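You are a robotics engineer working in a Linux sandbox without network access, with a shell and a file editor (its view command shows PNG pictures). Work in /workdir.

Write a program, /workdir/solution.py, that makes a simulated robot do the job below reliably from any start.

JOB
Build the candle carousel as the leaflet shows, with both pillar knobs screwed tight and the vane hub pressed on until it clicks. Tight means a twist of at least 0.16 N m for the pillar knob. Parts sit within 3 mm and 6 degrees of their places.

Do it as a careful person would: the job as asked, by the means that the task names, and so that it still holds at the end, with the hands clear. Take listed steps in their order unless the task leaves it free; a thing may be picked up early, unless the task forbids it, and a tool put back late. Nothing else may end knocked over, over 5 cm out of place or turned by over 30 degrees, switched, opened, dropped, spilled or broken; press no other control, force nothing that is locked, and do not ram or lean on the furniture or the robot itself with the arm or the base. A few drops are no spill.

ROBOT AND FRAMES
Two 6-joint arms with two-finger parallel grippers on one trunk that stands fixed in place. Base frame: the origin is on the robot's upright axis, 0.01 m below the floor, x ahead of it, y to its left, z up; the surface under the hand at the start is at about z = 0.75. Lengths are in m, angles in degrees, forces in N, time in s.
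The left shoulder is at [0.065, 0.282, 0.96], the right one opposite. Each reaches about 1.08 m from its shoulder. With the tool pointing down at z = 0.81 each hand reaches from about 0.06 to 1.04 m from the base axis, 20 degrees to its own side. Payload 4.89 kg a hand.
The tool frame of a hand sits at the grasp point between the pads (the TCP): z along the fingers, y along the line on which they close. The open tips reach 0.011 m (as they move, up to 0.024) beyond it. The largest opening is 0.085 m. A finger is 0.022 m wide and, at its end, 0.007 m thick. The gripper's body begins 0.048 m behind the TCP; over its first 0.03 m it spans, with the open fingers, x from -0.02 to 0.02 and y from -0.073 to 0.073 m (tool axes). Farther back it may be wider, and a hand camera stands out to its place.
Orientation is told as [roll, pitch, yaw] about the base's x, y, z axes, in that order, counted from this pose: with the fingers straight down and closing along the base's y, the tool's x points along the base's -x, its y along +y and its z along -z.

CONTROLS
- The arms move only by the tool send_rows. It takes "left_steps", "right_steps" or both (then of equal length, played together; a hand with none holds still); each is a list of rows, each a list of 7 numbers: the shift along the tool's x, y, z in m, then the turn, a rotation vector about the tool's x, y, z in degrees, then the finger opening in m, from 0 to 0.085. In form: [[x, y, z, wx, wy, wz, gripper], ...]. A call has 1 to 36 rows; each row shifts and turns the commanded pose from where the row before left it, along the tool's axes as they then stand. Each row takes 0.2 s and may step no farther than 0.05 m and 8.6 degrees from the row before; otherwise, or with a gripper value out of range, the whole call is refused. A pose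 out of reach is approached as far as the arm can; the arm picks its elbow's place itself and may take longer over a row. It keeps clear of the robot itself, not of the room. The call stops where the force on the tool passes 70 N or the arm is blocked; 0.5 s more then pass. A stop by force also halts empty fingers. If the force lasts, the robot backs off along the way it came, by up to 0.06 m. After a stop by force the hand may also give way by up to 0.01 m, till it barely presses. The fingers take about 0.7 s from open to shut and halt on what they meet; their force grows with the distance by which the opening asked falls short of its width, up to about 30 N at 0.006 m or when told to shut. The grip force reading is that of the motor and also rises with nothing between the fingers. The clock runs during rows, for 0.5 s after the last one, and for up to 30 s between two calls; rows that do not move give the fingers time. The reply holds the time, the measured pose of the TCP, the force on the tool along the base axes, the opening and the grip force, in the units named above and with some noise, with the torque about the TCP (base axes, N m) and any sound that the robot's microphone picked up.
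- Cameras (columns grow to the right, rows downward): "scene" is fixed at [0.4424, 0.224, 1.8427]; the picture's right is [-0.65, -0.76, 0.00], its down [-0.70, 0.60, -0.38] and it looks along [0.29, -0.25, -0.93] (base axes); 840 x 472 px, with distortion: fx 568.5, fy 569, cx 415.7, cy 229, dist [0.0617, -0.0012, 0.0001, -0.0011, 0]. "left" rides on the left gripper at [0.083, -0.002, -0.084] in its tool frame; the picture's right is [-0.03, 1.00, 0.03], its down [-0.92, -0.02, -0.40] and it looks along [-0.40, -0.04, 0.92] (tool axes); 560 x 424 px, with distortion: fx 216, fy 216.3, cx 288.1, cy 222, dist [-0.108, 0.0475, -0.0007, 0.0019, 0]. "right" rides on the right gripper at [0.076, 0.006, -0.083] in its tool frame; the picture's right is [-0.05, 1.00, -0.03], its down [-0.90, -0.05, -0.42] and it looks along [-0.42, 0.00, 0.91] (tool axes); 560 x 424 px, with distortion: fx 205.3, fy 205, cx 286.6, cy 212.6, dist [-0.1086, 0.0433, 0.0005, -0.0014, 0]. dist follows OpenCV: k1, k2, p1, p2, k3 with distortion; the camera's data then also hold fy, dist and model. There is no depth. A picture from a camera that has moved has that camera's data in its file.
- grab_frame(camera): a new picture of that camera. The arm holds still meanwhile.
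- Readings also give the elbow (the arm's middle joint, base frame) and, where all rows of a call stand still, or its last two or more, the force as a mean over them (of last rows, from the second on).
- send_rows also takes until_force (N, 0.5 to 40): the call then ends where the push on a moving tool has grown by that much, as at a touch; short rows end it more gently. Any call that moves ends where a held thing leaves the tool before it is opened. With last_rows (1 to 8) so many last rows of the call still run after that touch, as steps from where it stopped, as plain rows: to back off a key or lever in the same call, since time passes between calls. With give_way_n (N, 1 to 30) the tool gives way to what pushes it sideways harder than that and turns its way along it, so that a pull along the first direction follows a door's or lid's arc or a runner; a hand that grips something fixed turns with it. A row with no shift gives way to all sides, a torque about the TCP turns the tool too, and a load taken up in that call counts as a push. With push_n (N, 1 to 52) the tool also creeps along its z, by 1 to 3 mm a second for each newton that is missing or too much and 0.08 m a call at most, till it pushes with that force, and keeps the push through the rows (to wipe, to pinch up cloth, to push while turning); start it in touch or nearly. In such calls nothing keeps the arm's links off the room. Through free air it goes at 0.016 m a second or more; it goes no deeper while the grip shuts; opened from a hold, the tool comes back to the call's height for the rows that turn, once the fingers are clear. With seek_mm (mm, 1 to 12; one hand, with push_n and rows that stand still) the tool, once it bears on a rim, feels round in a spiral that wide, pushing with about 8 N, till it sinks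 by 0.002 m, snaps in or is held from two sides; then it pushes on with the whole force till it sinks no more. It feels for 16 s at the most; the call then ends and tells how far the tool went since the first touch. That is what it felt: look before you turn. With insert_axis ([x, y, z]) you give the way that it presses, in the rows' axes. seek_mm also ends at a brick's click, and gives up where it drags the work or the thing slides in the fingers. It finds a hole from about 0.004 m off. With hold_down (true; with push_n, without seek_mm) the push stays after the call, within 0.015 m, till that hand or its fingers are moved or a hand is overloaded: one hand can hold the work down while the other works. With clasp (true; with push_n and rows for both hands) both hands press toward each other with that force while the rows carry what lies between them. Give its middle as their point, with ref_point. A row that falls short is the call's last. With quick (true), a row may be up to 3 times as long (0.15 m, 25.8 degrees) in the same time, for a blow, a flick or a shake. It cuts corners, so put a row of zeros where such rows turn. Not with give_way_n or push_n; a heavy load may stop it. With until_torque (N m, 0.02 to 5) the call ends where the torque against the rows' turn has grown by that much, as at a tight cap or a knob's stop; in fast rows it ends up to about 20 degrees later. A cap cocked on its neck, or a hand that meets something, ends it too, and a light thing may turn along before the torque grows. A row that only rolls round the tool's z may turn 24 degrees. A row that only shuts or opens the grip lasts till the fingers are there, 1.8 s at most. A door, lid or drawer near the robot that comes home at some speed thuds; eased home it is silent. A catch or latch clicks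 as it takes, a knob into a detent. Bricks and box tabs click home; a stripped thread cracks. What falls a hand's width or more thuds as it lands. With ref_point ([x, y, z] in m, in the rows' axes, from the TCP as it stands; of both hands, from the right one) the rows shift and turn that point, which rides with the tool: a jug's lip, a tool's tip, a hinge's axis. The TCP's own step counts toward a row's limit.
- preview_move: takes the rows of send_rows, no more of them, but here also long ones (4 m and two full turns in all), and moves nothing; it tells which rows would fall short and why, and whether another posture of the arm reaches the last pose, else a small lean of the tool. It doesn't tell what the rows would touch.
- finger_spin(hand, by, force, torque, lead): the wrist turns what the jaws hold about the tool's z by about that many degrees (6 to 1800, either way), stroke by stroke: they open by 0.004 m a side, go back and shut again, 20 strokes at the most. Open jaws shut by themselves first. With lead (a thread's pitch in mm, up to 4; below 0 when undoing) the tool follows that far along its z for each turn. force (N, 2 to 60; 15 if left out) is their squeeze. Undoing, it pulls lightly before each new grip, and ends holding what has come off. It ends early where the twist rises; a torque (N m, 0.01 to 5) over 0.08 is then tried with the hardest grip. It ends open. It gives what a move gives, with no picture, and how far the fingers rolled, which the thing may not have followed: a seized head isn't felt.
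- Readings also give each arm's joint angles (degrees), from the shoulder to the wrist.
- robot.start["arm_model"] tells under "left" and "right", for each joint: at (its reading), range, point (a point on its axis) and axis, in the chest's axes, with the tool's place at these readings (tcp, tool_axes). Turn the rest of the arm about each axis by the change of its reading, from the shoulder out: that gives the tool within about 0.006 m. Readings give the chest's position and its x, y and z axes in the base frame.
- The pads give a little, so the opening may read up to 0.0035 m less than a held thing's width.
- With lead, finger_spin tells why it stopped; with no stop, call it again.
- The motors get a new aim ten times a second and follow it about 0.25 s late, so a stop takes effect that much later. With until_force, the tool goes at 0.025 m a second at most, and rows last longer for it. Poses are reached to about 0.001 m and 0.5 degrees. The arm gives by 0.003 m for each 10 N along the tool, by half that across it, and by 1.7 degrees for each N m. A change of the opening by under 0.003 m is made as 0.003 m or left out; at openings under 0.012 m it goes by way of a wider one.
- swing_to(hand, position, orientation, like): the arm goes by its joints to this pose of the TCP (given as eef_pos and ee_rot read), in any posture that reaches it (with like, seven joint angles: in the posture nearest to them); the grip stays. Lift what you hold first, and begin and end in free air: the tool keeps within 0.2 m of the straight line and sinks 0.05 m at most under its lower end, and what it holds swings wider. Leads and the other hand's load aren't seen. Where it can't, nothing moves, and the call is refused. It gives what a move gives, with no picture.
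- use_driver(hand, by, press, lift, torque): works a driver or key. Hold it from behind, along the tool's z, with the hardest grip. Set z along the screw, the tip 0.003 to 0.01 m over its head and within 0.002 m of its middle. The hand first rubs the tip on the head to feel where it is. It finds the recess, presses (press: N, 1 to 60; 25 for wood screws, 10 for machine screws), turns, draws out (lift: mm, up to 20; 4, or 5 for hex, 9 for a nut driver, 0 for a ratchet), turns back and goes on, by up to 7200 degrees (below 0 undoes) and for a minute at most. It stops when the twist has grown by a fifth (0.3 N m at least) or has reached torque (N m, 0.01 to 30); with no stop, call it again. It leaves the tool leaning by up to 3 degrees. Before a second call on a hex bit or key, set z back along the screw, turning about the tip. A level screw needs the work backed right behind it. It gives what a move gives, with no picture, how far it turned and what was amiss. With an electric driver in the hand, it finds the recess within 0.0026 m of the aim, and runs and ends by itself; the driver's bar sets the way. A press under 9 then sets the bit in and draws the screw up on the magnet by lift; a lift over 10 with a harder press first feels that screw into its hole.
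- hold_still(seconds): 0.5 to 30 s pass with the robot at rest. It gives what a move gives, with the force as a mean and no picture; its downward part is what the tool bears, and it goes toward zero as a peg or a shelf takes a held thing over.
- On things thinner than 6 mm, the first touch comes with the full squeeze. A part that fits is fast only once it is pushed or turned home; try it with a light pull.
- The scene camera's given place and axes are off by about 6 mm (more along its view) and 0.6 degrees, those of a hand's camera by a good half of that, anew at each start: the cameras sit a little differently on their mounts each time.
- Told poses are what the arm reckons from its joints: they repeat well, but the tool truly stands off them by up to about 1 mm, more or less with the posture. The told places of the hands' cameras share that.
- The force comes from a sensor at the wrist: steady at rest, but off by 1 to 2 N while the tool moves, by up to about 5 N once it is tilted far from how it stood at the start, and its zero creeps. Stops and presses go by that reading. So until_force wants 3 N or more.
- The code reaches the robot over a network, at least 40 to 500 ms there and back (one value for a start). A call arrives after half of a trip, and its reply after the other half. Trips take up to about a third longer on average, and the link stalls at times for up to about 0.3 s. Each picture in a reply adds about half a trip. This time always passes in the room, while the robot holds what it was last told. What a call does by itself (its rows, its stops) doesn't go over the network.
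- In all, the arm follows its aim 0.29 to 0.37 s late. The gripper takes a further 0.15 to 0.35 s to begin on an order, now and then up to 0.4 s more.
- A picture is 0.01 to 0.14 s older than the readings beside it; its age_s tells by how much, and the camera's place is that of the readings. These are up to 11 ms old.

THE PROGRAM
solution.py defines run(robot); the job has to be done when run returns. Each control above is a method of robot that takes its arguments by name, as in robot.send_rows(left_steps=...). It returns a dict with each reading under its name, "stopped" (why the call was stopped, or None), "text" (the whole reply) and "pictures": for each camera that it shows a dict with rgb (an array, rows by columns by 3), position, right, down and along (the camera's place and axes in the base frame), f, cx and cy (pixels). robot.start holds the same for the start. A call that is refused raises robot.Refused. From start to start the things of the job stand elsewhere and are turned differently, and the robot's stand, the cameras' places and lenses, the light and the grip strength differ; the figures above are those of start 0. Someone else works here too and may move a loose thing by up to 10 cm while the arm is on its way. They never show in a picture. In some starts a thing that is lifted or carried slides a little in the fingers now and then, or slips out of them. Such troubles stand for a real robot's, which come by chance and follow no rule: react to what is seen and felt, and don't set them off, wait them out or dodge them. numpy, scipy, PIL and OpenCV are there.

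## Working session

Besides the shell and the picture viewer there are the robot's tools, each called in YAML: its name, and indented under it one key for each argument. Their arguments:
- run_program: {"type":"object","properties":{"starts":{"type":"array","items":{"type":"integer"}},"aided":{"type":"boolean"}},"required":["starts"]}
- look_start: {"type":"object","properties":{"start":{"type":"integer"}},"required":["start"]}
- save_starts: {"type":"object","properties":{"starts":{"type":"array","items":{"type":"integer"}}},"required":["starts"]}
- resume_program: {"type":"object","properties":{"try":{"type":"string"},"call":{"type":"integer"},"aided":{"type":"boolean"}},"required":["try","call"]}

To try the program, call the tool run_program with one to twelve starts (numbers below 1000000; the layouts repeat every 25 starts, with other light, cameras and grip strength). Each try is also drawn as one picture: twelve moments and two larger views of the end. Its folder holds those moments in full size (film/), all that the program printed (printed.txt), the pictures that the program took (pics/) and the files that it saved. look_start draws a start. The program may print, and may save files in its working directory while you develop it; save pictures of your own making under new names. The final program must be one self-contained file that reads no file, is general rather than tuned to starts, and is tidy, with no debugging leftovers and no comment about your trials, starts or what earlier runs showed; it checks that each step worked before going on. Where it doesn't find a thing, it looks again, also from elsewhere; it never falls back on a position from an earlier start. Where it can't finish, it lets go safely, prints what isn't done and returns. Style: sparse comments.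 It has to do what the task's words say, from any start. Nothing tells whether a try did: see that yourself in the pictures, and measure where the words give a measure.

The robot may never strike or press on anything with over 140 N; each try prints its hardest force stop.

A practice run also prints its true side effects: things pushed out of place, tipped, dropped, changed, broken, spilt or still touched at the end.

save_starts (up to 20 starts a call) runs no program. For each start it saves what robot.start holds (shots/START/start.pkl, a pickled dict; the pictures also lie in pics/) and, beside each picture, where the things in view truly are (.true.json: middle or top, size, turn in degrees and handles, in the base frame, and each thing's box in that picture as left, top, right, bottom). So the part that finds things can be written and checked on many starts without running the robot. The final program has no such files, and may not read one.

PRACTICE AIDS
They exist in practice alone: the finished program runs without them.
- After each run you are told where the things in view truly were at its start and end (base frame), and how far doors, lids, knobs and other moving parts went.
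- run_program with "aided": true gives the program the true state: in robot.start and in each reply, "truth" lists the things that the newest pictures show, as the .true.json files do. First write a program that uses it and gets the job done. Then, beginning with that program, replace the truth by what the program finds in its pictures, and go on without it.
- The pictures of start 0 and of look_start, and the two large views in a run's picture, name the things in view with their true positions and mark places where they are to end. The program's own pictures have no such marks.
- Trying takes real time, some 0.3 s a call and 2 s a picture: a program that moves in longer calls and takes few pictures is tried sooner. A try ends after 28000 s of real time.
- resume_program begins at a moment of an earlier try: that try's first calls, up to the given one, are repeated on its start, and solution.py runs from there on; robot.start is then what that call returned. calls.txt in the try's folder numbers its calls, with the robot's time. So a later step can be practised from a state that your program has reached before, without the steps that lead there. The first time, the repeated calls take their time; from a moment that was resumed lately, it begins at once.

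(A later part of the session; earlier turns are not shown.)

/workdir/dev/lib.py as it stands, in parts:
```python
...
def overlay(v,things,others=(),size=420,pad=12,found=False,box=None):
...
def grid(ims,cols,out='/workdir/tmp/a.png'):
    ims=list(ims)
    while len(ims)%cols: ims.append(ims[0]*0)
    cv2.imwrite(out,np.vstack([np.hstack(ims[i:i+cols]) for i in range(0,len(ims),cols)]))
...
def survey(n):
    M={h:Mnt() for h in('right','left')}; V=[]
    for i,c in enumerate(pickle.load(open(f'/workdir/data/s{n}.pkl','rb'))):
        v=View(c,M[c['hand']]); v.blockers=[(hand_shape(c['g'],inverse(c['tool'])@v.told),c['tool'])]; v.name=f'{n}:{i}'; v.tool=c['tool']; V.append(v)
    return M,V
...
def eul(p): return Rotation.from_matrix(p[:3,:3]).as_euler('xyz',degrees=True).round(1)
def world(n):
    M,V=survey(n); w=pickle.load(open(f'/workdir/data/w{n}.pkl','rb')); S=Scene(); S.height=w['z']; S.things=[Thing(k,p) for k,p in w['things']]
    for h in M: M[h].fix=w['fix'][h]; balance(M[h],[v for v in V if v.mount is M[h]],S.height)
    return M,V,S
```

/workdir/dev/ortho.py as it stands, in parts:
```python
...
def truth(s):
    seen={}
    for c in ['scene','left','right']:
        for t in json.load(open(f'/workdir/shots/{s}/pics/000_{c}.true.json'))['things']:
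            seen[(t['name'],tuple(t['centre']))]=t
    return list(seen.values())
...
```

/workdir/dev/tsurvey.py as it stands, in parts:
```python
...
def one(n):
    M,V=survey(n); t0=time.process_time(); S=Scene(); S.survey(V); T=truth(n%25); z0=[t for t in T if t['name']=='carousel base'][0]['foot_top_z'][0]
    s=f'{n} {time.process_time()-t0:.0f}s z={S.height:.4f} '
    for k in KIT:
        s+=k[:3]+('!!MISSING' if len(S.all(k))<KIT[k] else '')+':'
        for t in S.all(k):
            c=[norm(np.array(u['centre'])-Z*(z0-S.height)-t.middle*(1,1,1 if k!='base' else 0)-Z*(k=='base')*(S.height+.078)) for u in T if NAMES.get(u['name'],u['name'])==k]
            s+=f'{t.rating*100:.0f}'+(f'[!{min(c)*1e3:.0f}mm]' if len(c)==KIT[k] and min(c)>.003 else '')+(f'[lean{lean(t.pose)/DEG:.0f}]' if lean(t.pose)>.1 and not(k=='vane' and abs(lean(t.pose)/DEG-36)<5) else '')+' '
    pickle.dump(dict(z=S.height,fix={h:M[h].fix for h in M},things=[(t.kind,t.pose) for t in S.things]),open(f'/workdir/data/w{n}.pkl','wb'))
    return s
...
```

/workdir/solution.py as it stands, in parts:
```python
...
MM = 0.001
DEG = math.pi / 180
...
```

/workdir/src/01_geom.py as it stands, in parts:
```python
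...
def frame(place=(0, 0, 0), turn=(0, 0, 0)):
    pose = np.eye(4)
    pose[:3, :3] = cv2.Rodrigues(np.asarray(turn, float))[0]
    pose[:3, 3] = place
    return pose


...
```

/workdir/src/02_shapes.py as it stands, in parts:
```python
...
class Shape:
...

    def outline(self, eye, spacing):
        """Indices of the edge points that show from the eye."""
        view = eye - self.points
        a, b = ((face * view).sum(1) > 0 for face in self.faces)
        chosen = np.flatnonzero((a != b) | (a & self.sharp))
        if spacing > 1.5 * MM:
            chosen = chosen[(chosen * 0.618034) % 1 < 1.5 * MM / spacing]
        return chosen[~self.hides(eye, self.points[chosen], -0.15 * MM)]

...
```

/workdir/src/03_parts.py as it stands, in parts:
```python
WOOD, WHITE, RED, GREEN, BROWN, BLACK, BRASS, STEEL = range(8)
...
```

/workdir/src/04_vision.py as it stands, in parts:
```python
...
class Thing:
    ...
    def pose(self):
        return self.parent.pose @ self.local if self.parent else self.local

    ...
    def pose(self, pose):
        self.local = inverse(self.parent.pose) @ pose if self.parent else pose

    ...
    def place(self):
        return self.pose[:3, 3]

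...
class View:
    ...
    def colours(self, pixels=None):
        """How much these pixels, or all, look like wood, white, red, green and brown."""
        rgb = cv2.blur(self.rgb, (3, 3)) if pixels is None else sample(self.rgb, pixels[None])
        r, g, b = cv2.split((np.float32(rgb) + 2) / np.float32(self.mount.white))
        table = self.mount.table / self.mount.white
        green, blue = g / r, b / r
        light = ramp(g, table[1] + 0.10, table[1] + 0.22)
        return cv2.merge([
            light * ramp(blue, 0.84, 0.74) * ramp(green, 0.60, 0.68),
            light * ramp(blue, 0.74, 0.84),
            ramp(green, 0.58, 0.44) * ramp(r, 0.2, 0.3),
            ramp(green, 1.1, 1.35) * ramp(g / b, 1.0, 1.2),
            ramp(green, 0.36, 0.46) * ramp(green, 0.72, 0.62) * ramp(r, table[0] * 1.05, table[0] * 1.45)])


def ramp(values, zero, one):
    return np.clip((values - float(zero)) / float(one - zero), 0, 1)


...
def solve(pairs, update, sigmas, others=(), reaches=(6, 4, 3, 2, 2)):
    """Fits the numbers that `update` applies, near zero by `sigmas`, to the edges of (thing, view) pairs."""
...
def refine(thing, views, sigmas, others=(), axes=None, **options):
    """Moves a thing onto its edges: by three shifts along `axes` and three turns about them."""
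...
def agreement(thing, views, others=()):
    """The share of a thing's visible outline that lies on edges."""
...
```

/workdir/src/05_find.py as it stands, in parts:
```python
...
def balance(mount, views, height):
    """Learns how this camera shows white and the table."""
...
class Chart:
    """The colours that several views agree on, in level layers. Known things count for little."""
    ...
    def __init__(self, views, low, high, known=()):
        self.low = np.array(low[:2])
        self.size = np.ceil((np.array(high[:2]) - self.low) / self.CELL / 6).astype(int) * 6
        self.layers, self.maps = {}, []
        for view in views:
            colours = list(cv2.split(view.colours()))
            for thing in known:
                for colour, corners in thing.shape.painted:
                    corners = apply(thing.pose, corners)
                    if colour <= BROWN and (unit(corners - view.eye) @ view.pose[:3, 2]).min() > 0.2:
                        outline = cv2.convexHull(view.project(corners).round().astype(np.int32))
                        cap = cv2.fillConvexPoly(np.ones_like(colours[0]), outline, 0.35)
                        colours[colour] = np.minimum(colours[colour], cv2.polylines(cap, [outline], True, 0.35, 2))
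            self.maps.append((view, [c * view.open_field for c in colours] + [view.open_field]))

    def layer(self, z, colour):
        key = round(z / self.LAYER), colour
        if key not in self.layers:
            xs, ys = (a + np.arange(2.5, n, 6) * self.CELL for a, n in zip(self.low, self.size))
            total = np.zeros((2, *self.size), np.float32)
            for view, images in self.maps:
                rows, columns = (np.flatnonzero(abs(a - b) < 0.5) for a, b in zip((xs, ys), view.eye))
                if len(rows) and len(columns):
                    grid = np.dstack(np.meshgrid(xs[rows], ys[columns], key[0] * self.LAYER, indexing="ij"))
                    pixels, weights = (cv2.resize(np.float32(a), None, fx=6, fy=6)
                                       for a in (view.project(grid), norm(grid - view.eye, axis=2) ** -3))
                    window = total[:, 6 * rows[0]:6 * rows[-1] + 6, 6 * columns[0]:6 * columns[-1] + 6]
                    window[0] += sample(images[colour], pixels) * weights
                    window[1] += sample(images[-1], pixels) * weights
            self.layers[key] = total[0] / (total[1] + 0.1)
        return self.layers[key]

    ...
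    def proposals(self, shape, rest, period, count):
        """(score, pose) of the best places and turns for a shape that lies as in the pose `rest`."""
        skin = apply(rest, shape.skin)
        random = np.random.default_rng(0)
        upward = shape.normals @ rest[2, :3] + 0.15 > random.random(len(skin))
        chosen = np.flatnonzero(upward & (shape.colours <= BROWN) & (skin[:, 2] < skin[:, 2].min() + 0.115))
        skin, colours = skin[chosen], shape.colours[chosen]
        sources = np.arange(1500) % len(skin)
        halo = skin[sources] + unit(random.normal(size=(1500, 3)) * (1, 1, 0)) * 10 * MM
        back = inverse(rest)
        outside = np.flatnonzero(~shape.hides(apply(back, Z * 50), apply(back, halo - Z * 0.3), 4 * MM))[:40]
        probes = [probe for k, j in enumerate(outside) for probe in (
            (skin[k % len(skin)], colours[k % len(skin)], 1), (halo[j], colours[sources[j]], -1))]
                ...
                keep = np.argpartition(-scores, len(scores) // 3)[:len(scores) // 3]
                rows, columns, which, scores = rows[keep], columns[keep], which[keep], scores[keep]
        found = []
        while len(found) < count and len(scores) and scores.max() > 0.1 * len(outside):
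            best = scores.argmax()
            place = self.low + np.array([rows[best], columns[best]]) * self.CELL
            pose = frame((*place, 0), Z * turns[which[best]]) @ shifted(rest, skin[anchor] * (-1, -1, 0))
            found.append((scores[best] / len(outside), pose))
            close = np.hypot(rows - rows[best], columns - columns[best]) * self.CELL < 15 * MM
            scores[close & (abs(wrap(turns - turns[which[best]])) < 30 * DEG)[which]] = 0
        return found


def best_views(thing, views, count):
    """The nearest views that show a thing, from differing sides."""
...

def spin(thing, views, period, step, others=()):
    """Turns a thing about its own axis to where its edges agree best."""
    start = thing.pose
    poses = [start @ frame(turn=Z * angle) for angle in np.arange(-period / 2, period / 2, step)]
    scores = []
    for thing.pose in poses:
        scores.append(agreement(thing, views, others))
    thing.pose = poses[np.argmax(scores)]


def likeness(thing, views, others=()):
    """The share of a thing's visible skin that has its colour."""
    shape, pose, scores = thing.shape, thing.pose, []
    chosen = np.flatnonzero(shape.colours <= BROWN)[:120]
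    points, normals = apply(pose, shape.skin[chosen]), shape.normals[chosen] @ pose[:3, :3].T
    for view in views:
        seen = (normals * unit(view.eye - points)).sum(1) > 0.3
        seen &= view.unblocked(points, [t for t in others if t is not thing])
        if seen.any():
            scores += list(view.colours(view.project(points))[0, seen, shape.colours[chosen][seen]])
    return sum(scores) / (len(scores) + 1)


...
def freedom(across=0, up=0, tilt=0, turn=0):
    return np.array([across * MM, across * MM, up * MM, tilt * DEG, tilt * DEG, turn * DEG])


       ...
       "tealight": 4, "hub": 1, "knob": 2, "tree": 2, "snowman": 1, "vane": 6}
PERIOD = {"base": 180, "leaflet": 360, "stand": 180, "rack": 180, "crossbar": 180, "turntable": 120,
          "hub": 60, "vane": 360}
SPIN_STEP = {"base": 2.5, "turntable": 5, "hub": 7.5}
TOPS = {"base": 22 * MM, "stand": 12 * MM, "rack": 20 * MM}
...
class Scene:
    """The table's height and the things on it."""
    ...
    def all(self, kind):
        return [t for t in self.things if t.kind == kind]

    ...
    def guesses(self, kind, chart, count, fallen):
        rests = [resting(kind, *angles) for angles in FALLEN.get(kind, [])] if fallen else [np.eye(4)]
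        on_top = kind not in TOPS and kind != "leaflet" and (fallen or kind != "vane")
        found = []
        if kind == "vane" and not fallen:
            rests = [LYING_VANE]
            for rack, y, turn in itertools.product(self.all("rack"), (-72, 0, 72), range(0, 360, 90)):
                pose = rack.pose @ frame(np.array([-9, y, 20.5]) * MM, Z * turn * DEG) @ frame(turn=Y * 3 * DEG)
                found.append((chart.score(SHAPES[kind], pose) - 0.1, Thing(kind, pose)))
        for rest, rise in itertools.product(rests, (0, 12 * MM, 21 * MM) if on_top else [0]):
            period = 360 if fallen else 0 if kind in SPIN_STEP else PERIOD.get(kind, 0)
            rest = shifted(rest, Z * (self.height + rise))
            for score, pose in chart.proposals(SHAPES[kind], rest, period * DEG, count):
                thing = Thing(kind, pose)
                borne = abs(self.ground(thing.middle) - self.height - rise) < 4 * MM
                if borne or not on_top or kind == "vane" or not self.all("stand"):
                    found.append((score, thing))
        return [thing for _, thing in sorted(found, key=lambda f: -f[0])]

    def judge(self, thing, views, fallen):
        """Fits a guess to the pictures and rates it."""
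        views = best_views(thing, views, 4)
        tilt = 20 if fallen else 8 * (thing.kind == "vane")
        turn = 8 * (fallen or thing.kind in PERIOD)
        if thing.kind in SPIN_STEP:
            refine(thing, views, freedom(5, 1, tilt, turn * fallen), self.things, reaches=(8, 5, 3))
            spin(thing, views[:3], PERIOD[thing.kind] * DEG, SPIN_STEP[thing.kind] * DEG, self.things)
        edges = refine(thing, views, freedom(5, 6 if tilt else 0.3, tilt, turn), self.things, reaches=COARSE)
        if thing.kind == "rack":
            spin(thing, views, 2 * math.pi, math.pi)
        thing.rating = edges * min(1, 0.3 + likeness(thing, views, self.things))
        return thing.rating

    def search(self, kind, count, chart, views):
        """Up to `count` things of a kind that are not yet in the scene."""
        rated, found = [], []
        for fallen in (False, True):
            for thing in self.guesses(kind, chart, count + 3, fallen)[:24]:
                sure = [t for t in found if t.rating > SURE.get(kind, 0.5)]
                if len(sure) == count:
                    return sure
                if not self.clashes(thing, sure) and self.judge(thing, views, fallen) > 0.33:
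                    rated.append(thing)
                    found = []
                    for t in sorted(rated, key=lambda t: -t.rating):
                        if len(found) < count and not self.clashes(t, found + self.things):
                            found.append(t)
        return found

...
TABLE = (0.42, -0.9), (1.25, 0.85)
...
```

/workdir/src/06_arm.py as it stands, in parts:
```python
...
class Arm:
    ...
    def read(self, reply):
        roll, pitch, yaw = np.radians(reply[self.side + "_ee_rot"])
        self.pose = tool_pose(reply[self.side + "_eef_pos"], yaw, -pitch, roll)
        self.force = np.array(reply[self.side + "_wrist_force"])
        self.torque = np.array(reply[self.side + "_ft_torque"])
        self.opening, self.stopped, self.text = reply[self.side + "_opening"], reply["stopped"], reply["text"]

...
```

View /workdir/tmp/a.png

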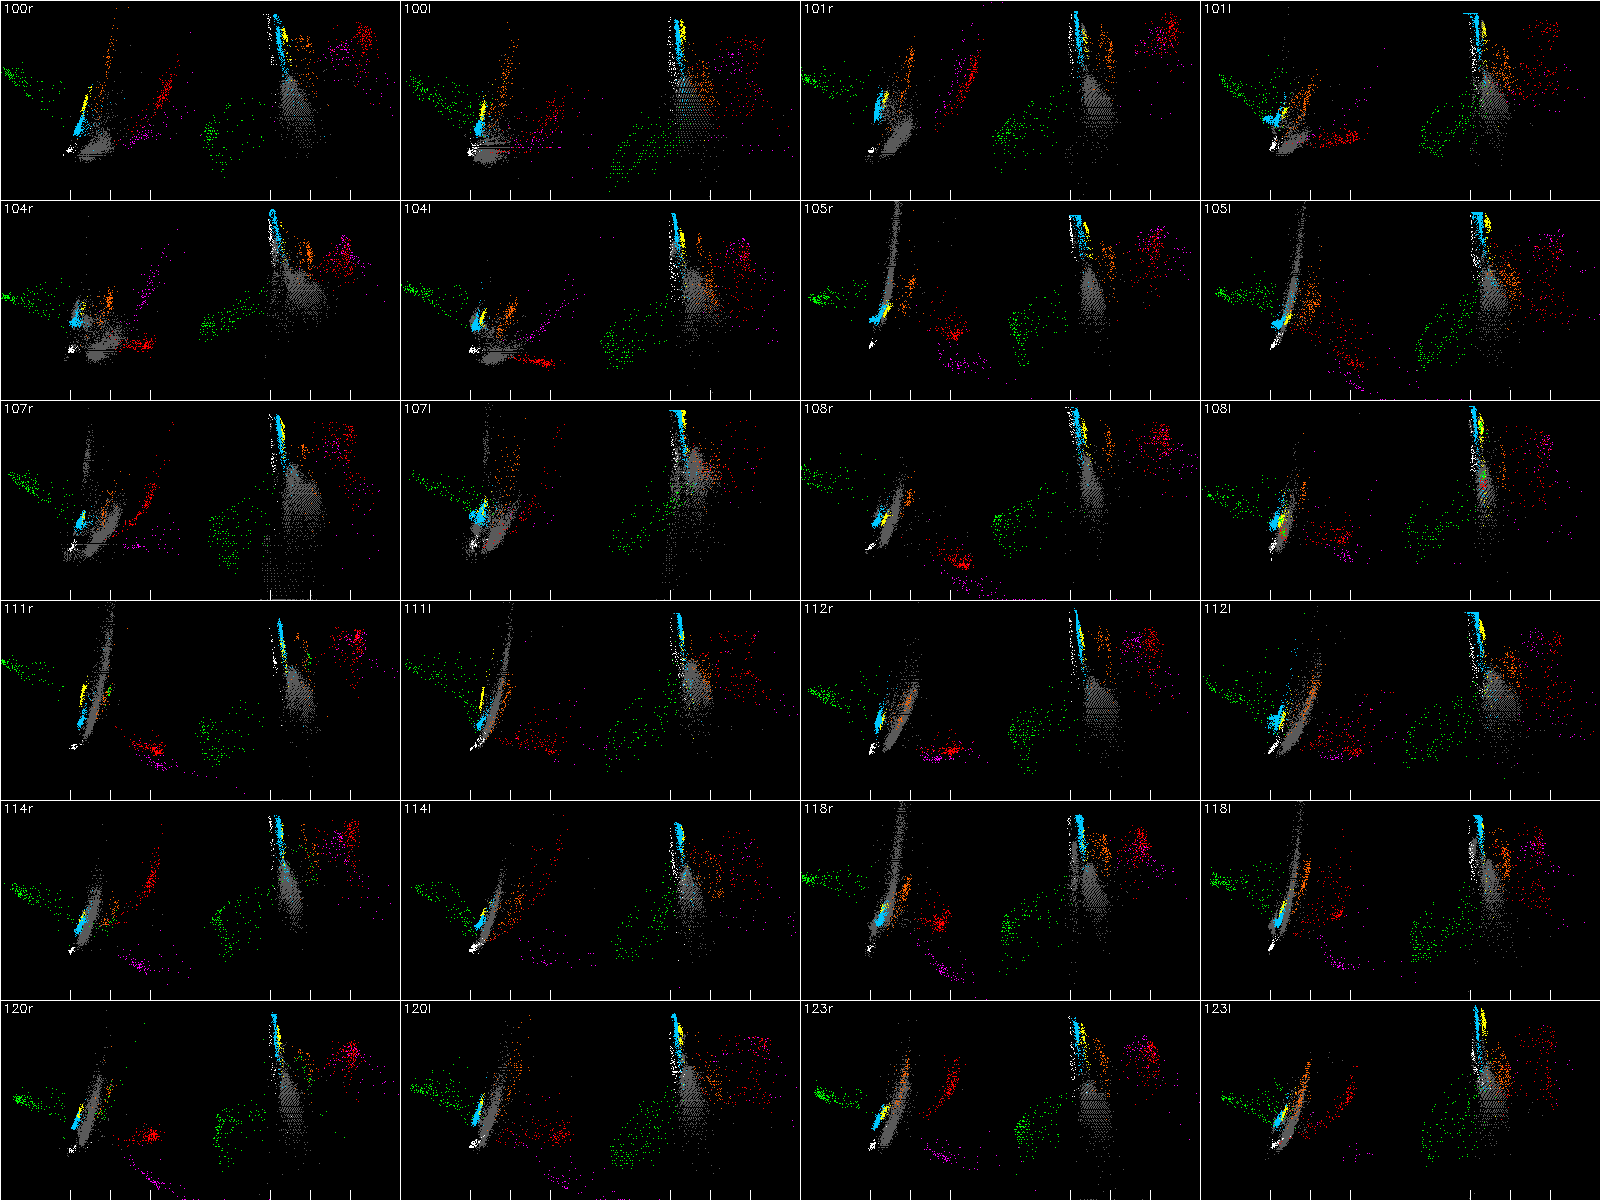

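```bash
cd /workdir/dev; python3 - <<'E'
p='/workdir/src/04_vision.py'; s=open(p).read()
a=s.index('        green, blue = g / r'); b=s.index('def ramp')
s=s[:a]+'''        red, yellow = np.log(r / g), np.log(g / b)
        light = ramp(g, table[1] + 0.08, table[1] + 0.20)
        return cv2.merge([
            light * ramp(red + yellow, 0.16, 0.28) * ramp(red, 0.40, 0.30),
            light * ramp(red + yellow, 0.30, 0.18),
            ramp(red, 0.55, 0.78) * ramp(r, 0.2, 0.3),
            ramp(red, -0.1, -0.3) * ramp(yellow, 0.0, 0.18),
            ramp(red, 0.22, 0.32) * ramp(red, 0.78, 0.62) * ramp(yellow, 0.1, 0.22) * ramp(r / table[0], 1.1, 1.5)])


'''+s[b:]
open(p,'w').write(s)
p='/workdir/src/05_find.py'; s=open(p).read()
s=s.replace('+ 0.15 > random','+ 0.05 > random').replace('* self.CELL < 15 * MM','* self.CELL < 8 * MM + shape.radius / 4')
s=s.replace('''    chosen = np.flatnonzero(shape.colours <= BROWN)[:120]
''','''    chosen = shape.lit(pose)[:120]
''')
s=s.replace('''        upward = shape.normals @ rest[2, :3] + 0.05 > random.random(len(skin))
        chosen = np.flatnonzero(upward & (shape.colours <= BROWN) & (skin[:, 2] < skin[:, 2].min() + 0.115))
''','''        chosen = shape.lit(rest)
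        chosen = chosen[skin[chosen, 2] < skin[:, 2].min() + 0.115]
''')
s=s.replace('self.guesses(kind, chart, count + 3, fallen)','self.guesses(kind, chart, count + 7, fallen)')
open(p,'w').write(s)
p='/workdir/src/02_shapes.py'; s=open(p).read()
s=s.replace('''    def outline(''','''    def lit(self, pose):
        """Indices of coloured skin points, mostly of those that face the light above."""
        upward = self.normals @ pose[2, :3] + 0.05 > (np.arange(len(self.skin)) * 0.618034) % 1
        return np.flatnonzero(upward & (self.colours <= BROWN))

    def outline(''')
open(p,'w').write(s)
E
sed -i 's/truth(n%25)/truth(n)/' tsurvey.py; python3 tsurvey.py
```

```text
multiprocessing.pool.RemoteTraceback: 
"""
Traceback (most recent call last):
  File "/workdir/dev/tsurvey.py", line 4, in one
    M,V=survey(n); t0=time.process_time(); S=Scene(); S.survey(V); T=truth(n); z0=[t for t in T if t['name']=='carousel base'][0]['foot_top_z'][0]
                                                      ~~~~~~~~^^^
  File "/workdir/src/05_find.py", line 246, in survey
    chart = Chart(views, *TABLE)
  File "/workdir/src/05_find.py", line 25, in __init__
    colours = list(cv2.split(view.colours()))
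                             ~~~~~~~~~~~~^^
  File "/workdir/src/04_vision.py", line 102, in colours
    return cv2.merge([
           ~~~~~~~~~^^
cv2.error: OpenCV(4.12.0) /io/opencv/modules/core/src/merge.dispatch.cpp:130: error: (-215:Assertion failed) mv[i].size == mv[0].size && mv[i].depth() == depth in function 'merge'

"""

The above exception was the direct cause of the following exception:

Traceback (most recent call last):
  File "/workdir/dev/tsurvey.py", line 19, in <module>
    for s in mp.get_context('fork').Pool(2).imap(one,ns): print(s)
             ~~~~~~~~~~~~~~~~~~~~~~~~~~~~~~~~~~~^^^^^^^^
cv2.error: OpenCV(4.12.0) /io/opencv/modules/core/src/merge.dispatch.cpp:130: error: (-215:Assertion failed) mv[i].size == mv[0].size && mv[i].depth() == depth in function 'merge'
```

```bash
cd /workdir/dev; sed -i 's/table = self.mount.table \/ self.mount.white/table = np.float32(self.mount.table \/ self.mount.white)/' ../src/04_vision.py; python3 tsurvey.py 2>&1 | tail -14
```

```text
100 10s z=0.7417 bas:74 lea:74 tur:72 pil:64 64 rac:61 51 sta:71 cro:81 tea:77 76 73 71 hub:85 kno:87 86 tre:67 65 sno:56 van:82 82 81 80 79[lean75] 77 
101 10s z=0.7394 bas:71 lea:70 tur:64 pil:60 60 rac:50 42 sta:53 cro:75 tea:68 67 65 65 hub:70 kno:80 76 tre:59 57 sno:57 van:80 79 76 75 74 68 
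104 11s z=0.7441 bas:78 lea:69 tur:65 pil:59 49 rac:59 55 sta:57 cro:86 tea:68 66 66 64 hub:73 kno:75 73 tre:59 57 sno:62 van:84 83 82 82 81 78 
105 10s z=0.7346 bas:77 lea:61 tur:73 pil:68 57 rac:63 58 sta:69 cro:81 tea:79 76 71 71 hub:82 kno:88 78 tre:64 62 sno:64 van:87 85 84 83 82 82[lean55] 
107 10s z=0.7399 bas:77 lea:39 tur:74 pil:62 64 rac:60 48 sta:70 cro:81 tea:71 68 65 61 hub:75 kno:73 71 tre:59[!3mm] 56 sno:62 van:82 82 81 80 80 78 
108 25s z=0.7421 bas:62 lea:65 tur:51 pil:53 47 rac!!MISSING:37 sta:54 cro:60 tea!!MISSING:47 39 37 hub:62[lean164] kno:55[lean170] 52 tre:36 35 sno:42 van!!MISSING:71 66[!3mm] 65 62[!3mm] 55[!3mm] 
111 10s z=0.7443 bas:70 lea:70 tur:74 pil:63 57 rac:56 50 sta:65 cro:78 tea:75 74 69 63 hub:80 kno:81 78 tre:60 59 sno:55 van:82 80 80[lean15] 80[!3mm] 77 75 
112 11s z=0.7481 bas:69 lea:62 tur:71 pil:66 63 rac:52 50 sta:70 cro:76 tea:71 71 70 66 hub:82 kno:83 66 tre:64 58 sno:55 van:86 85 83 80 80[lean75] 78 
114 15s z=0.7464 bas:63 lea:55 tur:71[!5mm] pil:57 44 rac:55 44 sta:64 cro:71 tea:63 62 61 49 hub:80 kno:64 52 tre:58 44[!3mm] sno:43 van:80 80 80[!3mm] 76 76 75 
118 14s z=0.7338 bas:79 lea:61 tur:67 pil:64 55 rac:63 49 sta:62 cro:82 tea:77 71 71 67 hub:81 kno:78 70 tre:60 55 sno:49 van:87 84 83 82 80 79 
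120 14s z=0.7301 bas:72 lea:44 tur:71 pil:60 48 rac:68 55 sta:70 cro:74 tea:72 70 69 68 hub:82 kno:83 78 tre:60 47 sno:40 van:88 87 86 84 82 82 
123 18s z=0.7435 bas:74 lea:46 tur:80 pil:63 54 rac:53 43 sta:73 cro:78 tea:71 69 68 67 hub:82 kno:78 78 tre:61 55 sno:58 van!!MISSING:79 73[lean7] 73 69 66 
```

```bash
cd /workdir/dev; cat > t1.py <<'E'
exec(open('lib.py').read())
ims=[]
for n,k in((107,'leaflet'),(120,'leaflet'),(123,'leaflet')):
    M,V,S=world(n); t=S.all(k)[0]; B=best_views(t,V,4)
    print(n,k,agreement(t,B,S.things),likeness(t,B,S.things))
    ims+=[overlay(v,[t],S.things,size=400) for v in B[:2]]
M,V,S=world(123); t=S.all('rack')[1]
ims+=[overlay(V[i],S.all('vane')+S.all('rack'),S.things,size=400) for i in(11,12,15)]
grid(ims,3)
M,V=survey(108); S=Scene()
for m in M.values(): balance(m,[v for v in V if v.mount is m],.745); print(m.white,m.table)
ch=Chart(V,*TABLE)
for k in("tealight", "rack", "crossbar"):
    print(k,[t.place[:2] for t in S.guesses(k,ch,KIT[k],False)])
print([(u['name'],u['centre']) for u in truth(108) if u['name'][:2]=='cr'])
E
python3 t1.py
```

```text
107 leaflet 0.2833711190022574 0.6325837
120 leaflet 0.4077454480063065 0.8199604
123 leaflet 0.5091578416795166 0.86501557
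[214.0717 203.4106 203.4569] [93. 70. 59.]
[210.7089 211.1266 188.3288] [94. 79. 60.]
tealight [array([ 0.7284, -0.2744]), array([ 0.8574, -0.2264]), array([ 0.8454, -0.3614]), array([ 0.7884, -0.2924]), array([ 0.8544, -0.2234]), array([ 0.8454, -0.3584]), array([ 0.7884, -0.2924]), array([ 0.7314, -0.2714]), array([ 0.8514, -0.2234]), array([ 0.8424, -0.3554]), array([ 0.7884, -0.2924]), array([ 0.7344, -0.2714])]
rack [array([0.8098, 0.2866]), array([0.6358, 0.2416])]
crossbar [array([ 0.6451, -0.0281]), array([ 0.6421, -0.0221]), array([ 0.6451, -0.0311])]
[('crossbar', [0.646, -0.028, 0.749]), ('cream tealight', [0.73, -0.275, 0.751]), ('cream tealight', [0.859, -0.225, 0.751])]
```

View /workdir/tmp/a.png

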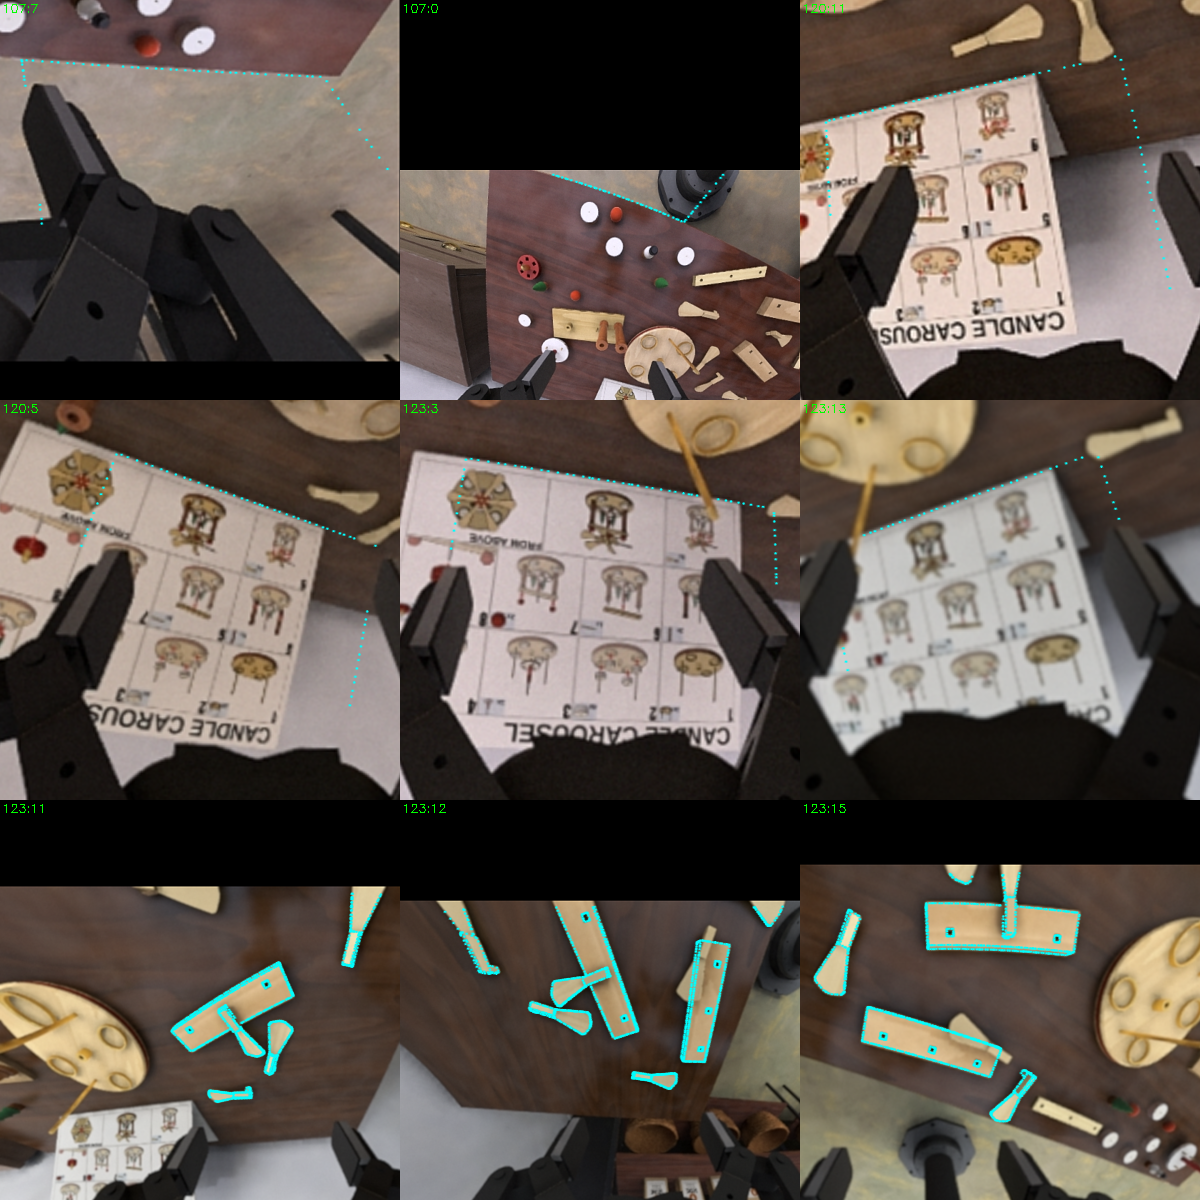

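```bash
cd /workdir/dev; python3 - <<'E'
p='/workdir/src/05_find.py'; s=open(p).read()
a=s.index('def spin('); b=s.index('def likeness')
s=s[:a]+'''def sweep(thing, views, changes, others=()):
    """Gives a thing that change of pose, in its own axes, with which its edges agree best."""
    poses, scores = [thing.pose @ change for change in changes], []
    for thing.pose in poses:
        scores.append(agreement(thing, views, others))
    thing.pose = poses[np.argmax(scores)]


def spins(period, step):
    return [frame(turn=Z * angle * DEG) for angle in np.arange(-period / 2, period / 2, step)]


'''+s[b:]
s=s.replace('spin(thing, views[:3], PERIOD[thing.kind] * DEG, SPIN_STEP[thing.kind] * DEG, self.things)','sweep(thing, views[:3], SWEEPS[thing.kind], self.things)')
s=s.replace('spin(thing, views, 2 * math.pi, math.pi)','sweep(thing, views, spins(360, 180))')
s=s.replace('''SPIN_STEP = {"base": 2.5, "turntable": 5, "hub": 7.5}''','''SWEEPS = {"base": spins(180, 2.5), "turntable": spins(120, 5), "hub": spins(60, 7.5),
          "leaflet": [frame(Y * y * MM) for y in range(-120, 121, 3)]}''')
s=s.replace('0 if kind in SPIN_STEP else PERIOD.get(kind, 0)','PERIOD.get(kind, 0)')
s=s.replace('''PERIOD = {"base": 180, "leaflet": 360, "stand": 180, "rack": 180, "crossbar": 180, "turntable": 120,
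          "hub": 60, "vane": 360}''','''PERIOD = {"leaflet": 360, "stand": 180, "rack": 180, "crossbar": 180, "vane": 360}''')
s=s.replace('''        if thing.kind in SPIN_STEP:
            refine(thing, views, freedom(5, 1, tilt, turn * fallen), self.things, reaches=(8, 5, 3))
''','''        if thing.kind in SWEEPS:
            refine(thing, views, freedom(5, 1, tilt, turn), self.things, reaches=(8, 5, 3))
            turn = 8
''')
s=s.replace('''                if borne or not on_top or kind == "vane" or not self.all("stand"):
''','''                if kind == "leaflet" and pose[0, 0] < 0.3:
                    continue
                if borne or not on_top or kind in ("vane", "turntable", "pillar"):
''')
open(p,'w').write(s)
E
cat > t1.py <<'E'
exec(open('lib.py').read())
M,V,S=world(123); ch=Chart(V,*TABLE,S.things)
print([(u['centre'],u['yaw'],u['tilt']) for u in truth(123) if u['name']=='vane'])
for t in S.guesses('vane',ch,8,True)[:16]:
    s=f'{t.middle} {eul(t.pose)}'; print(s,round(S.judge(t,V,True),2),t.middle,eul(t.pose))
E
python3 t1.py
```

```text
[([0.795, 0.389, 0.751], 163.0, 35), ([0.657, 0.083, 0.751], 169.0, 35), ([0.733, 0.176, 0.767], 75.0, 0), ([0.965, 0.249, 0.751], 155.0, 35), ([0.918, 0.2, 0.765], 16.0, 7), ([1.062, 0.122, 0.751], -91.0, 35)]
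[ 1.0618 -0.2952  0.7699] [   0.     0.  -105.4] 0.29 [ 1.0635 -0.2914  0.7714] [   1.7   17.5 -109.5]
[ 0.4969 -0.7605  0.7767] [-150.    0.   79.] 0.02 [ 0.497  -0.7586  0.7743] [-137.6   10.7   80.1]
[ 0.4834 -0.7794  0.7552] [120.    0.   87.8] 0.03 [ 0.4858 -0.7804  0.7578] [101.   -1.6  89.9]
[ 0.4975 -0.7745  0.7806] [ 30.    0.  -87.8] 0.04 [ 0.4976 -0.7771  0.7847] [ 35.3   4.7 -91.6]
[ 0.639  -0.6856  0.7789] [-180.     0.  -105.4] 0.22 [ 0.6416 -0.6928  0.7704] [-164.     6.4 -104.9]
[ 0.4864 -0.7704  0.7672] [120.    0.   87.8] 0.05 [ 0.4869 -0.7722  0.7693] [106.   -4.6  91.7]
[ 0.4843 -0.7988  0.7615] [90.   0.  87.8] 0.02 [ 0.4836 -0.8027  0.7664] [91.9  6.5 84. ]
[ 0.4849 -0.8325  0.7615] [90.   0.  96.6] 0.02 [ 0.4855 -0.8359  0.7679] [82.3 13.5 97.8]
[ 0.4939 -0.7785  0.7647] [-150.    0.   79.] 0.03 [ 0.4962 -0.7817  0.7682] [-151.2    3.2   77.9]
[ 0.4924 -0.7674  0.7762] [120.    0.   87.8] 0.04 [ 0.4942 -0.7704  0.7835] [100.5   2.   89.4]
[0.7395 0.2375 0.7631] [ 60.    0.  105.4] 0.23 [0.734  0.2321 0.7625] [ 85.3  30.8 107.5]
[ 0.486  -0.7748  0.7552] [120.    0.  -96.6] 0.04 [ 0.4843 -0.7751  0.7555] [116.    4.7 -97.1]
[ 0.4909 -0.8175  0.7735] [90.   0.  96.6] 0.03 [ 0.4933 -0.8192  0.7766] [85.7 -6.8 95. ]
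[ 0.6427 -0.6882  0.7573] [-30.    0.   87.8] 0.2 [ 0.6421 -0.7049  0.7548] [-9.5 11.7 90.5]
[ 0.4909 -0.8323  0.7615] [-90.    0.   96.6] 0.02 [ 0.4923 -0.8336  0.7631] [-90.9  -6.1  96.9]
[ 1.0528 -0.2952  0.7789] [   0.     0.  -105.4] 0.22 [ 1.059  -0.2902  0.7738] [  13.3   13.9 -105.3]
```

```bash
cd /workdir/dev; python3 - <<'E'
p='/workdir/src/05_find.py'; s=open(p).read()
s=s.replace('total[0] / (total[1] + 0.1)','total[0] / (total[1] + 6)')
s=s.replace('''                        colours[colour] = np.minimum(colours[colour], cv2.polylines(cap, [outline], True, 0.35, 2))
''','''                        cv2.polylines(cap, [outline], True, 0.35, 2)
                        for like in (WOOD, WHITE) if colour == WHITE else [colour]:
                            colours[like] = np.minimum(colours[like], cap)
''')
open(p,'w').write(s)
E
python3 t1.py
```

```text
[([0.795, 0.389, 0.751], 163.0, 35), ([0.657, 0.083, 0.751], 169.0, 35), ([0.733, 0.176, 0.767], 75.0, 0), ([0.965, 0.249, 0.751], 155.0, 35), ([0.918, 0.2, 0.765], 16.0, 7), ([1.062, 0.122, 0.751], -91.0, 35)]
[0.7395 0.2375 0.7631] [ 60.    0.  105.4] 0.23 [0.734  0.2321 0.7625] [ 85.3  30.8 107.5]
[0.7361 0.1721 0.7661] [-120.     0.  -105.4] 0.34 [0.7373 0.1751 0.7599] [-132.1    1.  -110.2]
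[0.7384 0.1708 0.7631] [  60.     0.  -105.4] 0.28 [0.741  0.1722 0.7607] [  45.4    7.2 -110.9]
[0.7357 0.1743 0.7716] [30.   0.  70.2] 0.71 [0.7327 0.1753 0.7661] [-2.5 -0.8 75.1]
[0.7344 0.1754 0.7699] [ 0.   0.  70.2] 0.71 [0.7327 0.1753 0.7661] [-2.3 -0.8 75. ]
[0.7335 0.1729 0.7647] [-150.    -0.  -114.1] 0.34 [0.7307 0.1705 0.7619] [-178.5   -3.9 -121.1]
[0.7357 0.1713 0.7596] [30.   0.  70.2] 0.38 [0.7376 0.172  0.7719] [ 46.4 -11.2  66.3]
[0.7446 0.1814 0.7615] [-90.   0.  79.] 0.71 [0.7328 0.1751 0.7664] [-2.9 -1.  75. ]
[0.7562 0.2322 0.7661] [-120.     0.    70.2] 0.1 [0.7611 0.2278 0.7696] [-105.6   27.4   63. ]
[0.7356 0.179  0.7693] [-30.    0.   70.2] 0.71 [0.7327 0.1753 0.7661] [-2.6 -0.8 75.1]
[ 0.6425 -0.6875  0.7871] [-120.     0.   -87.8] 0.12 [ 0.6429 -0.6907  0.7979] [-118.3  -28.8 -104.2]
[0.7409 0.1723 0.7735] [-90.    0.   70.2] 0.51 [0.7369 0.1716 0.7557] [-83.2  17.3  70.5]
[0.7362 0.1763 0.7762] [120.   -0.   61.5] 0.52 [0.731  0.1749 0.7571] [103.2  16.2  71.4]
[ 0.639  -0.6856  0.7789] [-180.     0.  -105.4] 0.22 [ 0.6416 -0.6928  0.7704] [-164.     6.4 -104.9]
[ 0.6397 -0.6852  0.7783] [-30.    0.   87.8] 0.15 [ 0.6393 -0.6927  0.783 ] [-12.9  10.3  92.2]
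[0.7325 0.1704 0.7651] [-60.    0.   70.2] 0.7 [0.7328 0.1751 0.7664] [-2.4 -1.  74.9]
```

```bash
cd /workdir/dev; python3 tsurvey.py 2>&1 | tail -14
```

```text
100 10s z=0.7417 bas:77 lea:88 tur:73 pil:65 68 rac:61 51 sta:69 cro:80 tea:77 77 74 74 hub:86 kno:88 85 tre:67 66 sno:57 van:82 81 81 80 79[lean75] 78 
101 10s z=0.7394 bas:71 lea:76 tur:64 pil:60 60 rac:49 42 sta:53 cro:75 tea:68 67 66 66 hub:70 kno:80 77 tre:60 57 sno:57 van:80 78 75 75 74 68 
104 12s z=0.7444 bas:78 lea:83 tur:67 pil:60 48 rac:60 55 sta:57 cro:86 tea:72 70 69 69 hub:74 kno:78 73 tre:61 59 sno:63 van:85 84 84 83 83 78 
105 11s z=0.7347 bas:76 lea:79 tur:74 pil:68 57 rac:63 58 sta:70 cro:80 tea:79 77 73 72 hub:82 kno:88 78 tre:65 63 sno:64 van:87 85 84 83 82[lean55] 82 
107 10s z=0.7397 bas:77 lea:76 tur:74 pil:62 65 rac:60 49 sta:70 cro:81 tea:72 68 66 62 hub:75 kno:73 72 tre:59 57 sno:63 van:83 82 80 80 79 78 
108 22s z=0.7432 bas:68 lea:62 tur:69 pil:54 53 rac!!MISSING:sta:67 cro:78 tea:74 71 68 65 hub:75 kno:78 78 tre:65 60 sno:50 van!!MISSING:73 72 67 59 
111 10s z=0.7446 bas:73 lea:77 tur:74 pil:62 60 rac:61 55 sta:66 cro:80 tea:78 77 70 67 hub:84 kno:86 81 tre:63 61 sno:57 van:83 82 81 80[lean16] 78 76 
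112 12s z=0.7487 bas:74 lea:80 tur:77 pil:69 68 rac:56 52 sta:73 cro:85 tea:74 74 73 73 hub:85 kno:86 75 tre:69 62 sno:55 van:86 84 83 83 82[lean76] 81 
114 11s z=0.7473 bas:69 lea:58 tur:73 pil:65 54 rac:54 43 sta:64 cro:79 tea:75 74 69 66 hub:82 kno:81 70 tre:60 56 sno:54 van:80 80 80 76 75 74 
118 14s z=0.7340 bas:79 lea:72 tur:67 pil:63 54 rac:63 50 sta:64 cro:82 tea:77 71 71 68 hub:81 kno:77 71 tre:61 56 sno:49 van:87 84 84 82 80 78 
120 13s z=0.7304 bas:70 lea:79 tur:73 pil:65 51 rac:68 55 sta:70 cro:74 tea:73 72 71 68 hub:84 kno:83 78 tre:61 49 sno:43 van:87 86 86 85 82 82 
123 17s z=0.7436 bas:74 lea:77 tur:79 pil:63 55 rac:53 43 sta:74 cro:79 tea:71 69 67 67 hub:82 kno:79 78 tre:61 56 sno:58 van!!MISSING:80 73[lean7] 73 69 67 
```

```bash
cd /workdir/dev; python3 t1.py; cat > t2.py <<'E'
exec(open('lib.py').read())
M,V,S=world(108); ch=Chart(V,*TABLE,S.things[:5])
print(S.all('leaflet')[0].place,eul(S.all('leaflet')[0].pose))
grid([cv2.cvtColor(np.uint8(ch.layer(S.height+.02,c)*255)[::-1,::-1],cv2.COLOR_GRAY2BGR) for c in(WOOD,WHITE)],2)
for t in S.guesses('rack',ch,9,False)[:16]:
    s=f'{t.middle} {eul(t.pose)}'; print(s,round(S.judge(t,V,False),2),t.middle,eul(t.pose))
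E
python3 t2.py
```

```text
[([0.795, 0.389, 0.751], 163.0, 35), ([0.657, 0.083, 0.751], 169.0, 35), ([0.733, 0.176, 0.767], 75.0, 0), ([0.965, 0.249, 0.751], 155.0, 35), ([0.918, 0.2, 0.765], 16.0, 7), ([1.062, 0.122, 0.751], -91.0, 35)]
[0.7395 0.2375 0.7632] [ 60.    0.  105.4] 0.23 [0.735  0.232  0.7617] [ 79.2  30.8 105.8]
[0.7361 0.1721 0.7661] [-120.     0.  -105.4] 0.34 [0.7374 0.1751 0.7598] [-131.8    1.1 -110.1]
[0.7384 0.1708 0.7632] [  60.     0.  -105.4] 0.29 [0.7409 0.1721 0.7605] [  45.3    6.9 -110.8]
[0.7357 0.1743 0.7717] [30.   0.  70.2] 0.71 [0.7327 0.1753 0.7661] [-2.2 -0.8 75. ]
[0.7344 0.1754 0.7699] [ 0.   0.  70.2] 0.71 [0.7327 0.1753 0.7661] [-2.5 -0.7 75.1]
[0.7335 0.1729 0.7648] [-150.    -0.  -114.1] 0.35 [0.7306 0.1705 0.7624] [-179.4   -3.6 -121. ]
[0.7357 0.1713 0.7597] [30.   0.  70.2] 0.37 [0.7377 0.1721 0.7718] [ 46.3 -11.4  66.4]
[0.7446 0.1814 0.7615] [-90.   0.  79.] 0.71 [0.7328 0.1751 0.7664] [-2.9 -1.  75. ]
[0.7562 0.2322 0.7661] [-120.     0.    70.2] 0.1 [0.761  0.2286 0.7707] [-109.5   24.    63.9]
[0.7356 0.179  0.7694] [-30.    0.   70.2] 0.71 [0.7327 0.1753 0.7661] [-2.7 -0.8 75.1]
[ 0.6425 -0.6875  0.7871] [-120.     0.   -87.8] 0.16 [ 0.6444 -0.6922  0.7938] [-112.1  -26.6 -101.7]
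[0.7409 0.1723 0.7735] [-90.    0.   70.2] 0.51 [0.7369 0.1715 0.7556] [-83.6  17.3  70.4]
[0.7362 0.1763 0.7762] [120.   -0.   61.5] 0.52 [0.7309 0.1747 0.7569] [103.   15.9  71.4]
[ 0.639  -0.6856  0.7789] [-180.     0.  -105.4] 0.22 [ 0.6415 -0.6927  0.7703] [-164.5    6.9 -104.7]
[0.7374 0.1784 0.7579] [ 0.   0.  70.2] 0.7 [0.7327 0.1751 0.7663] [-2.2 -1.1 74.9]
[ 0.6397 -0.6852  0.7784] [-30.    0.   87.8] 0.14 [ 0.639  -0.6927  0.7845] [-9.3 12.4 91.1]
[1.0087 0.2094 0.7476] [0.  0.  5.4]
[0.8098 0.2896 0.7532] [ 0.   0.  13.8] 0.33 [0.8111 0.2863 0.7528] [ 0.   0.  14.5]
[0.6418 0.2266 0.7532] [ 0.   0.  13.8] 0.2 [0.6426 0.2213 0.7533] [   0.     0.  -164.5]
[0.6298 0.2716 0.7532] [ 0.   0.  13.8] 0.19 [0.6282 0.2732 0.7535] [ 0.   0.  15.6]
[0.8008 0.3226 0.7532] [ 0.   0.  13.8] 0.15 [0.8024 0.32   0.7532] [ 0.   0.  14.6]
[0.8188 0.2536 0.7532] [ 0.   0.  13.8] 0.21 [0.8198 0.2533 0.7532] [ 0.   0.  14.5]
[0.6508 0.1816 0.7532] [ 0.   0.  13.8] 0.16 [0.6532 0.1826 0.7532] [ 0.   0.  15.5]
[0.8126 0.2864 0.7532] [  0.    0.  175.4] 0.13 [0.812  0.2876 0.7534] [  0.    0.  179.8]
[ 0.6447 -0.0434  0.7532] [ 0.   0.  18.5] 0.1 [ 0.642  -0.0408  0.7532] [ 0.   0.  22.5]
[0.6112 0.3136 0.7532] [  0.    0.  156.9] 0.06 [0.6078 0.3092 0.7532] [  0.    0.  159.3]
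```

View /workdir/tmp/a.png

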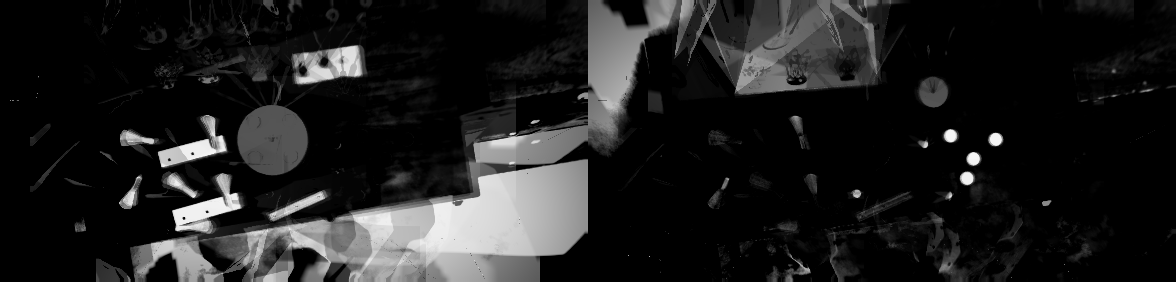

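```bash
cd /workdir/dev; cat > t2.py <<'E'
exec(open('lib.py').read())
import copy
ims=[]
for n in (100,104,105,112,118,120):
    M,V,S=world(n)
    for t in S.all('rack')+S.all('stand'):
        sh=t.shape; t.shape=copy.copy(sh); p0=t.pose
        B=best_views(t,V,7); half=abs(sh.points).max(0)
        def update(x):
            t.pose=p0@frame([x[0],x[1],0],Z*x[2])@np.diag([1+x[3],1+x[4],1+x[5],1])
        x=solve([(t,v) for v in B],update,[.003,.003,.03,.1,.03,.15],S.things,(4,3,2,2,2))
        print(n,t.kind,(half*(1+x[3:])*1e3).round(1),round(agreement(t,B,S.things),2))
        if n in(104,118,120): ims+=[overlay(v,[t],S.things,size=330) for v in B[:4:2]] if t.kind=='stand' or t is S.all('rack')[0] else []
        t.pose=p0
grid(ims,4)
E
python3 t2.py
```

```text
100 rack [ 24.2 100.3  19.9] 0.85
100 rack [ 24.  100.   20.1] 0.78
100 stand [44.4 99.2 10. ] 0.77
104 rack [23.8 99.8 19.9] 0.82
104 rack [ 24.2 100.   20. ] 0.82
104 stand [45.2 99.7  8.4] 0.67
105 rack [ 24.3 100.3  19.5] 0.77
105 rack [ 24.3 100.4  20.2] 0.83
105 stand [44.4 99.1 10.4] 0.73
112 rack [23.7 99.5 19.8] 0.8
112 rack [23.8 99.7 19.5] 0.75
112 stand [44.4 99.2 10.7] 0.79
118 rack [ 24.2 100.2  19.6] 0.79
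118 rack [ 24.  100.   19.6] 0.83
118 stand [44.4 99.   9.9] 0.65
120 rack [24.  99.9 19.8] 0.78
120 rack [23.9 99.8 19.5] 0.74
120 stand [44.  99.3 10.1] 0.63
```

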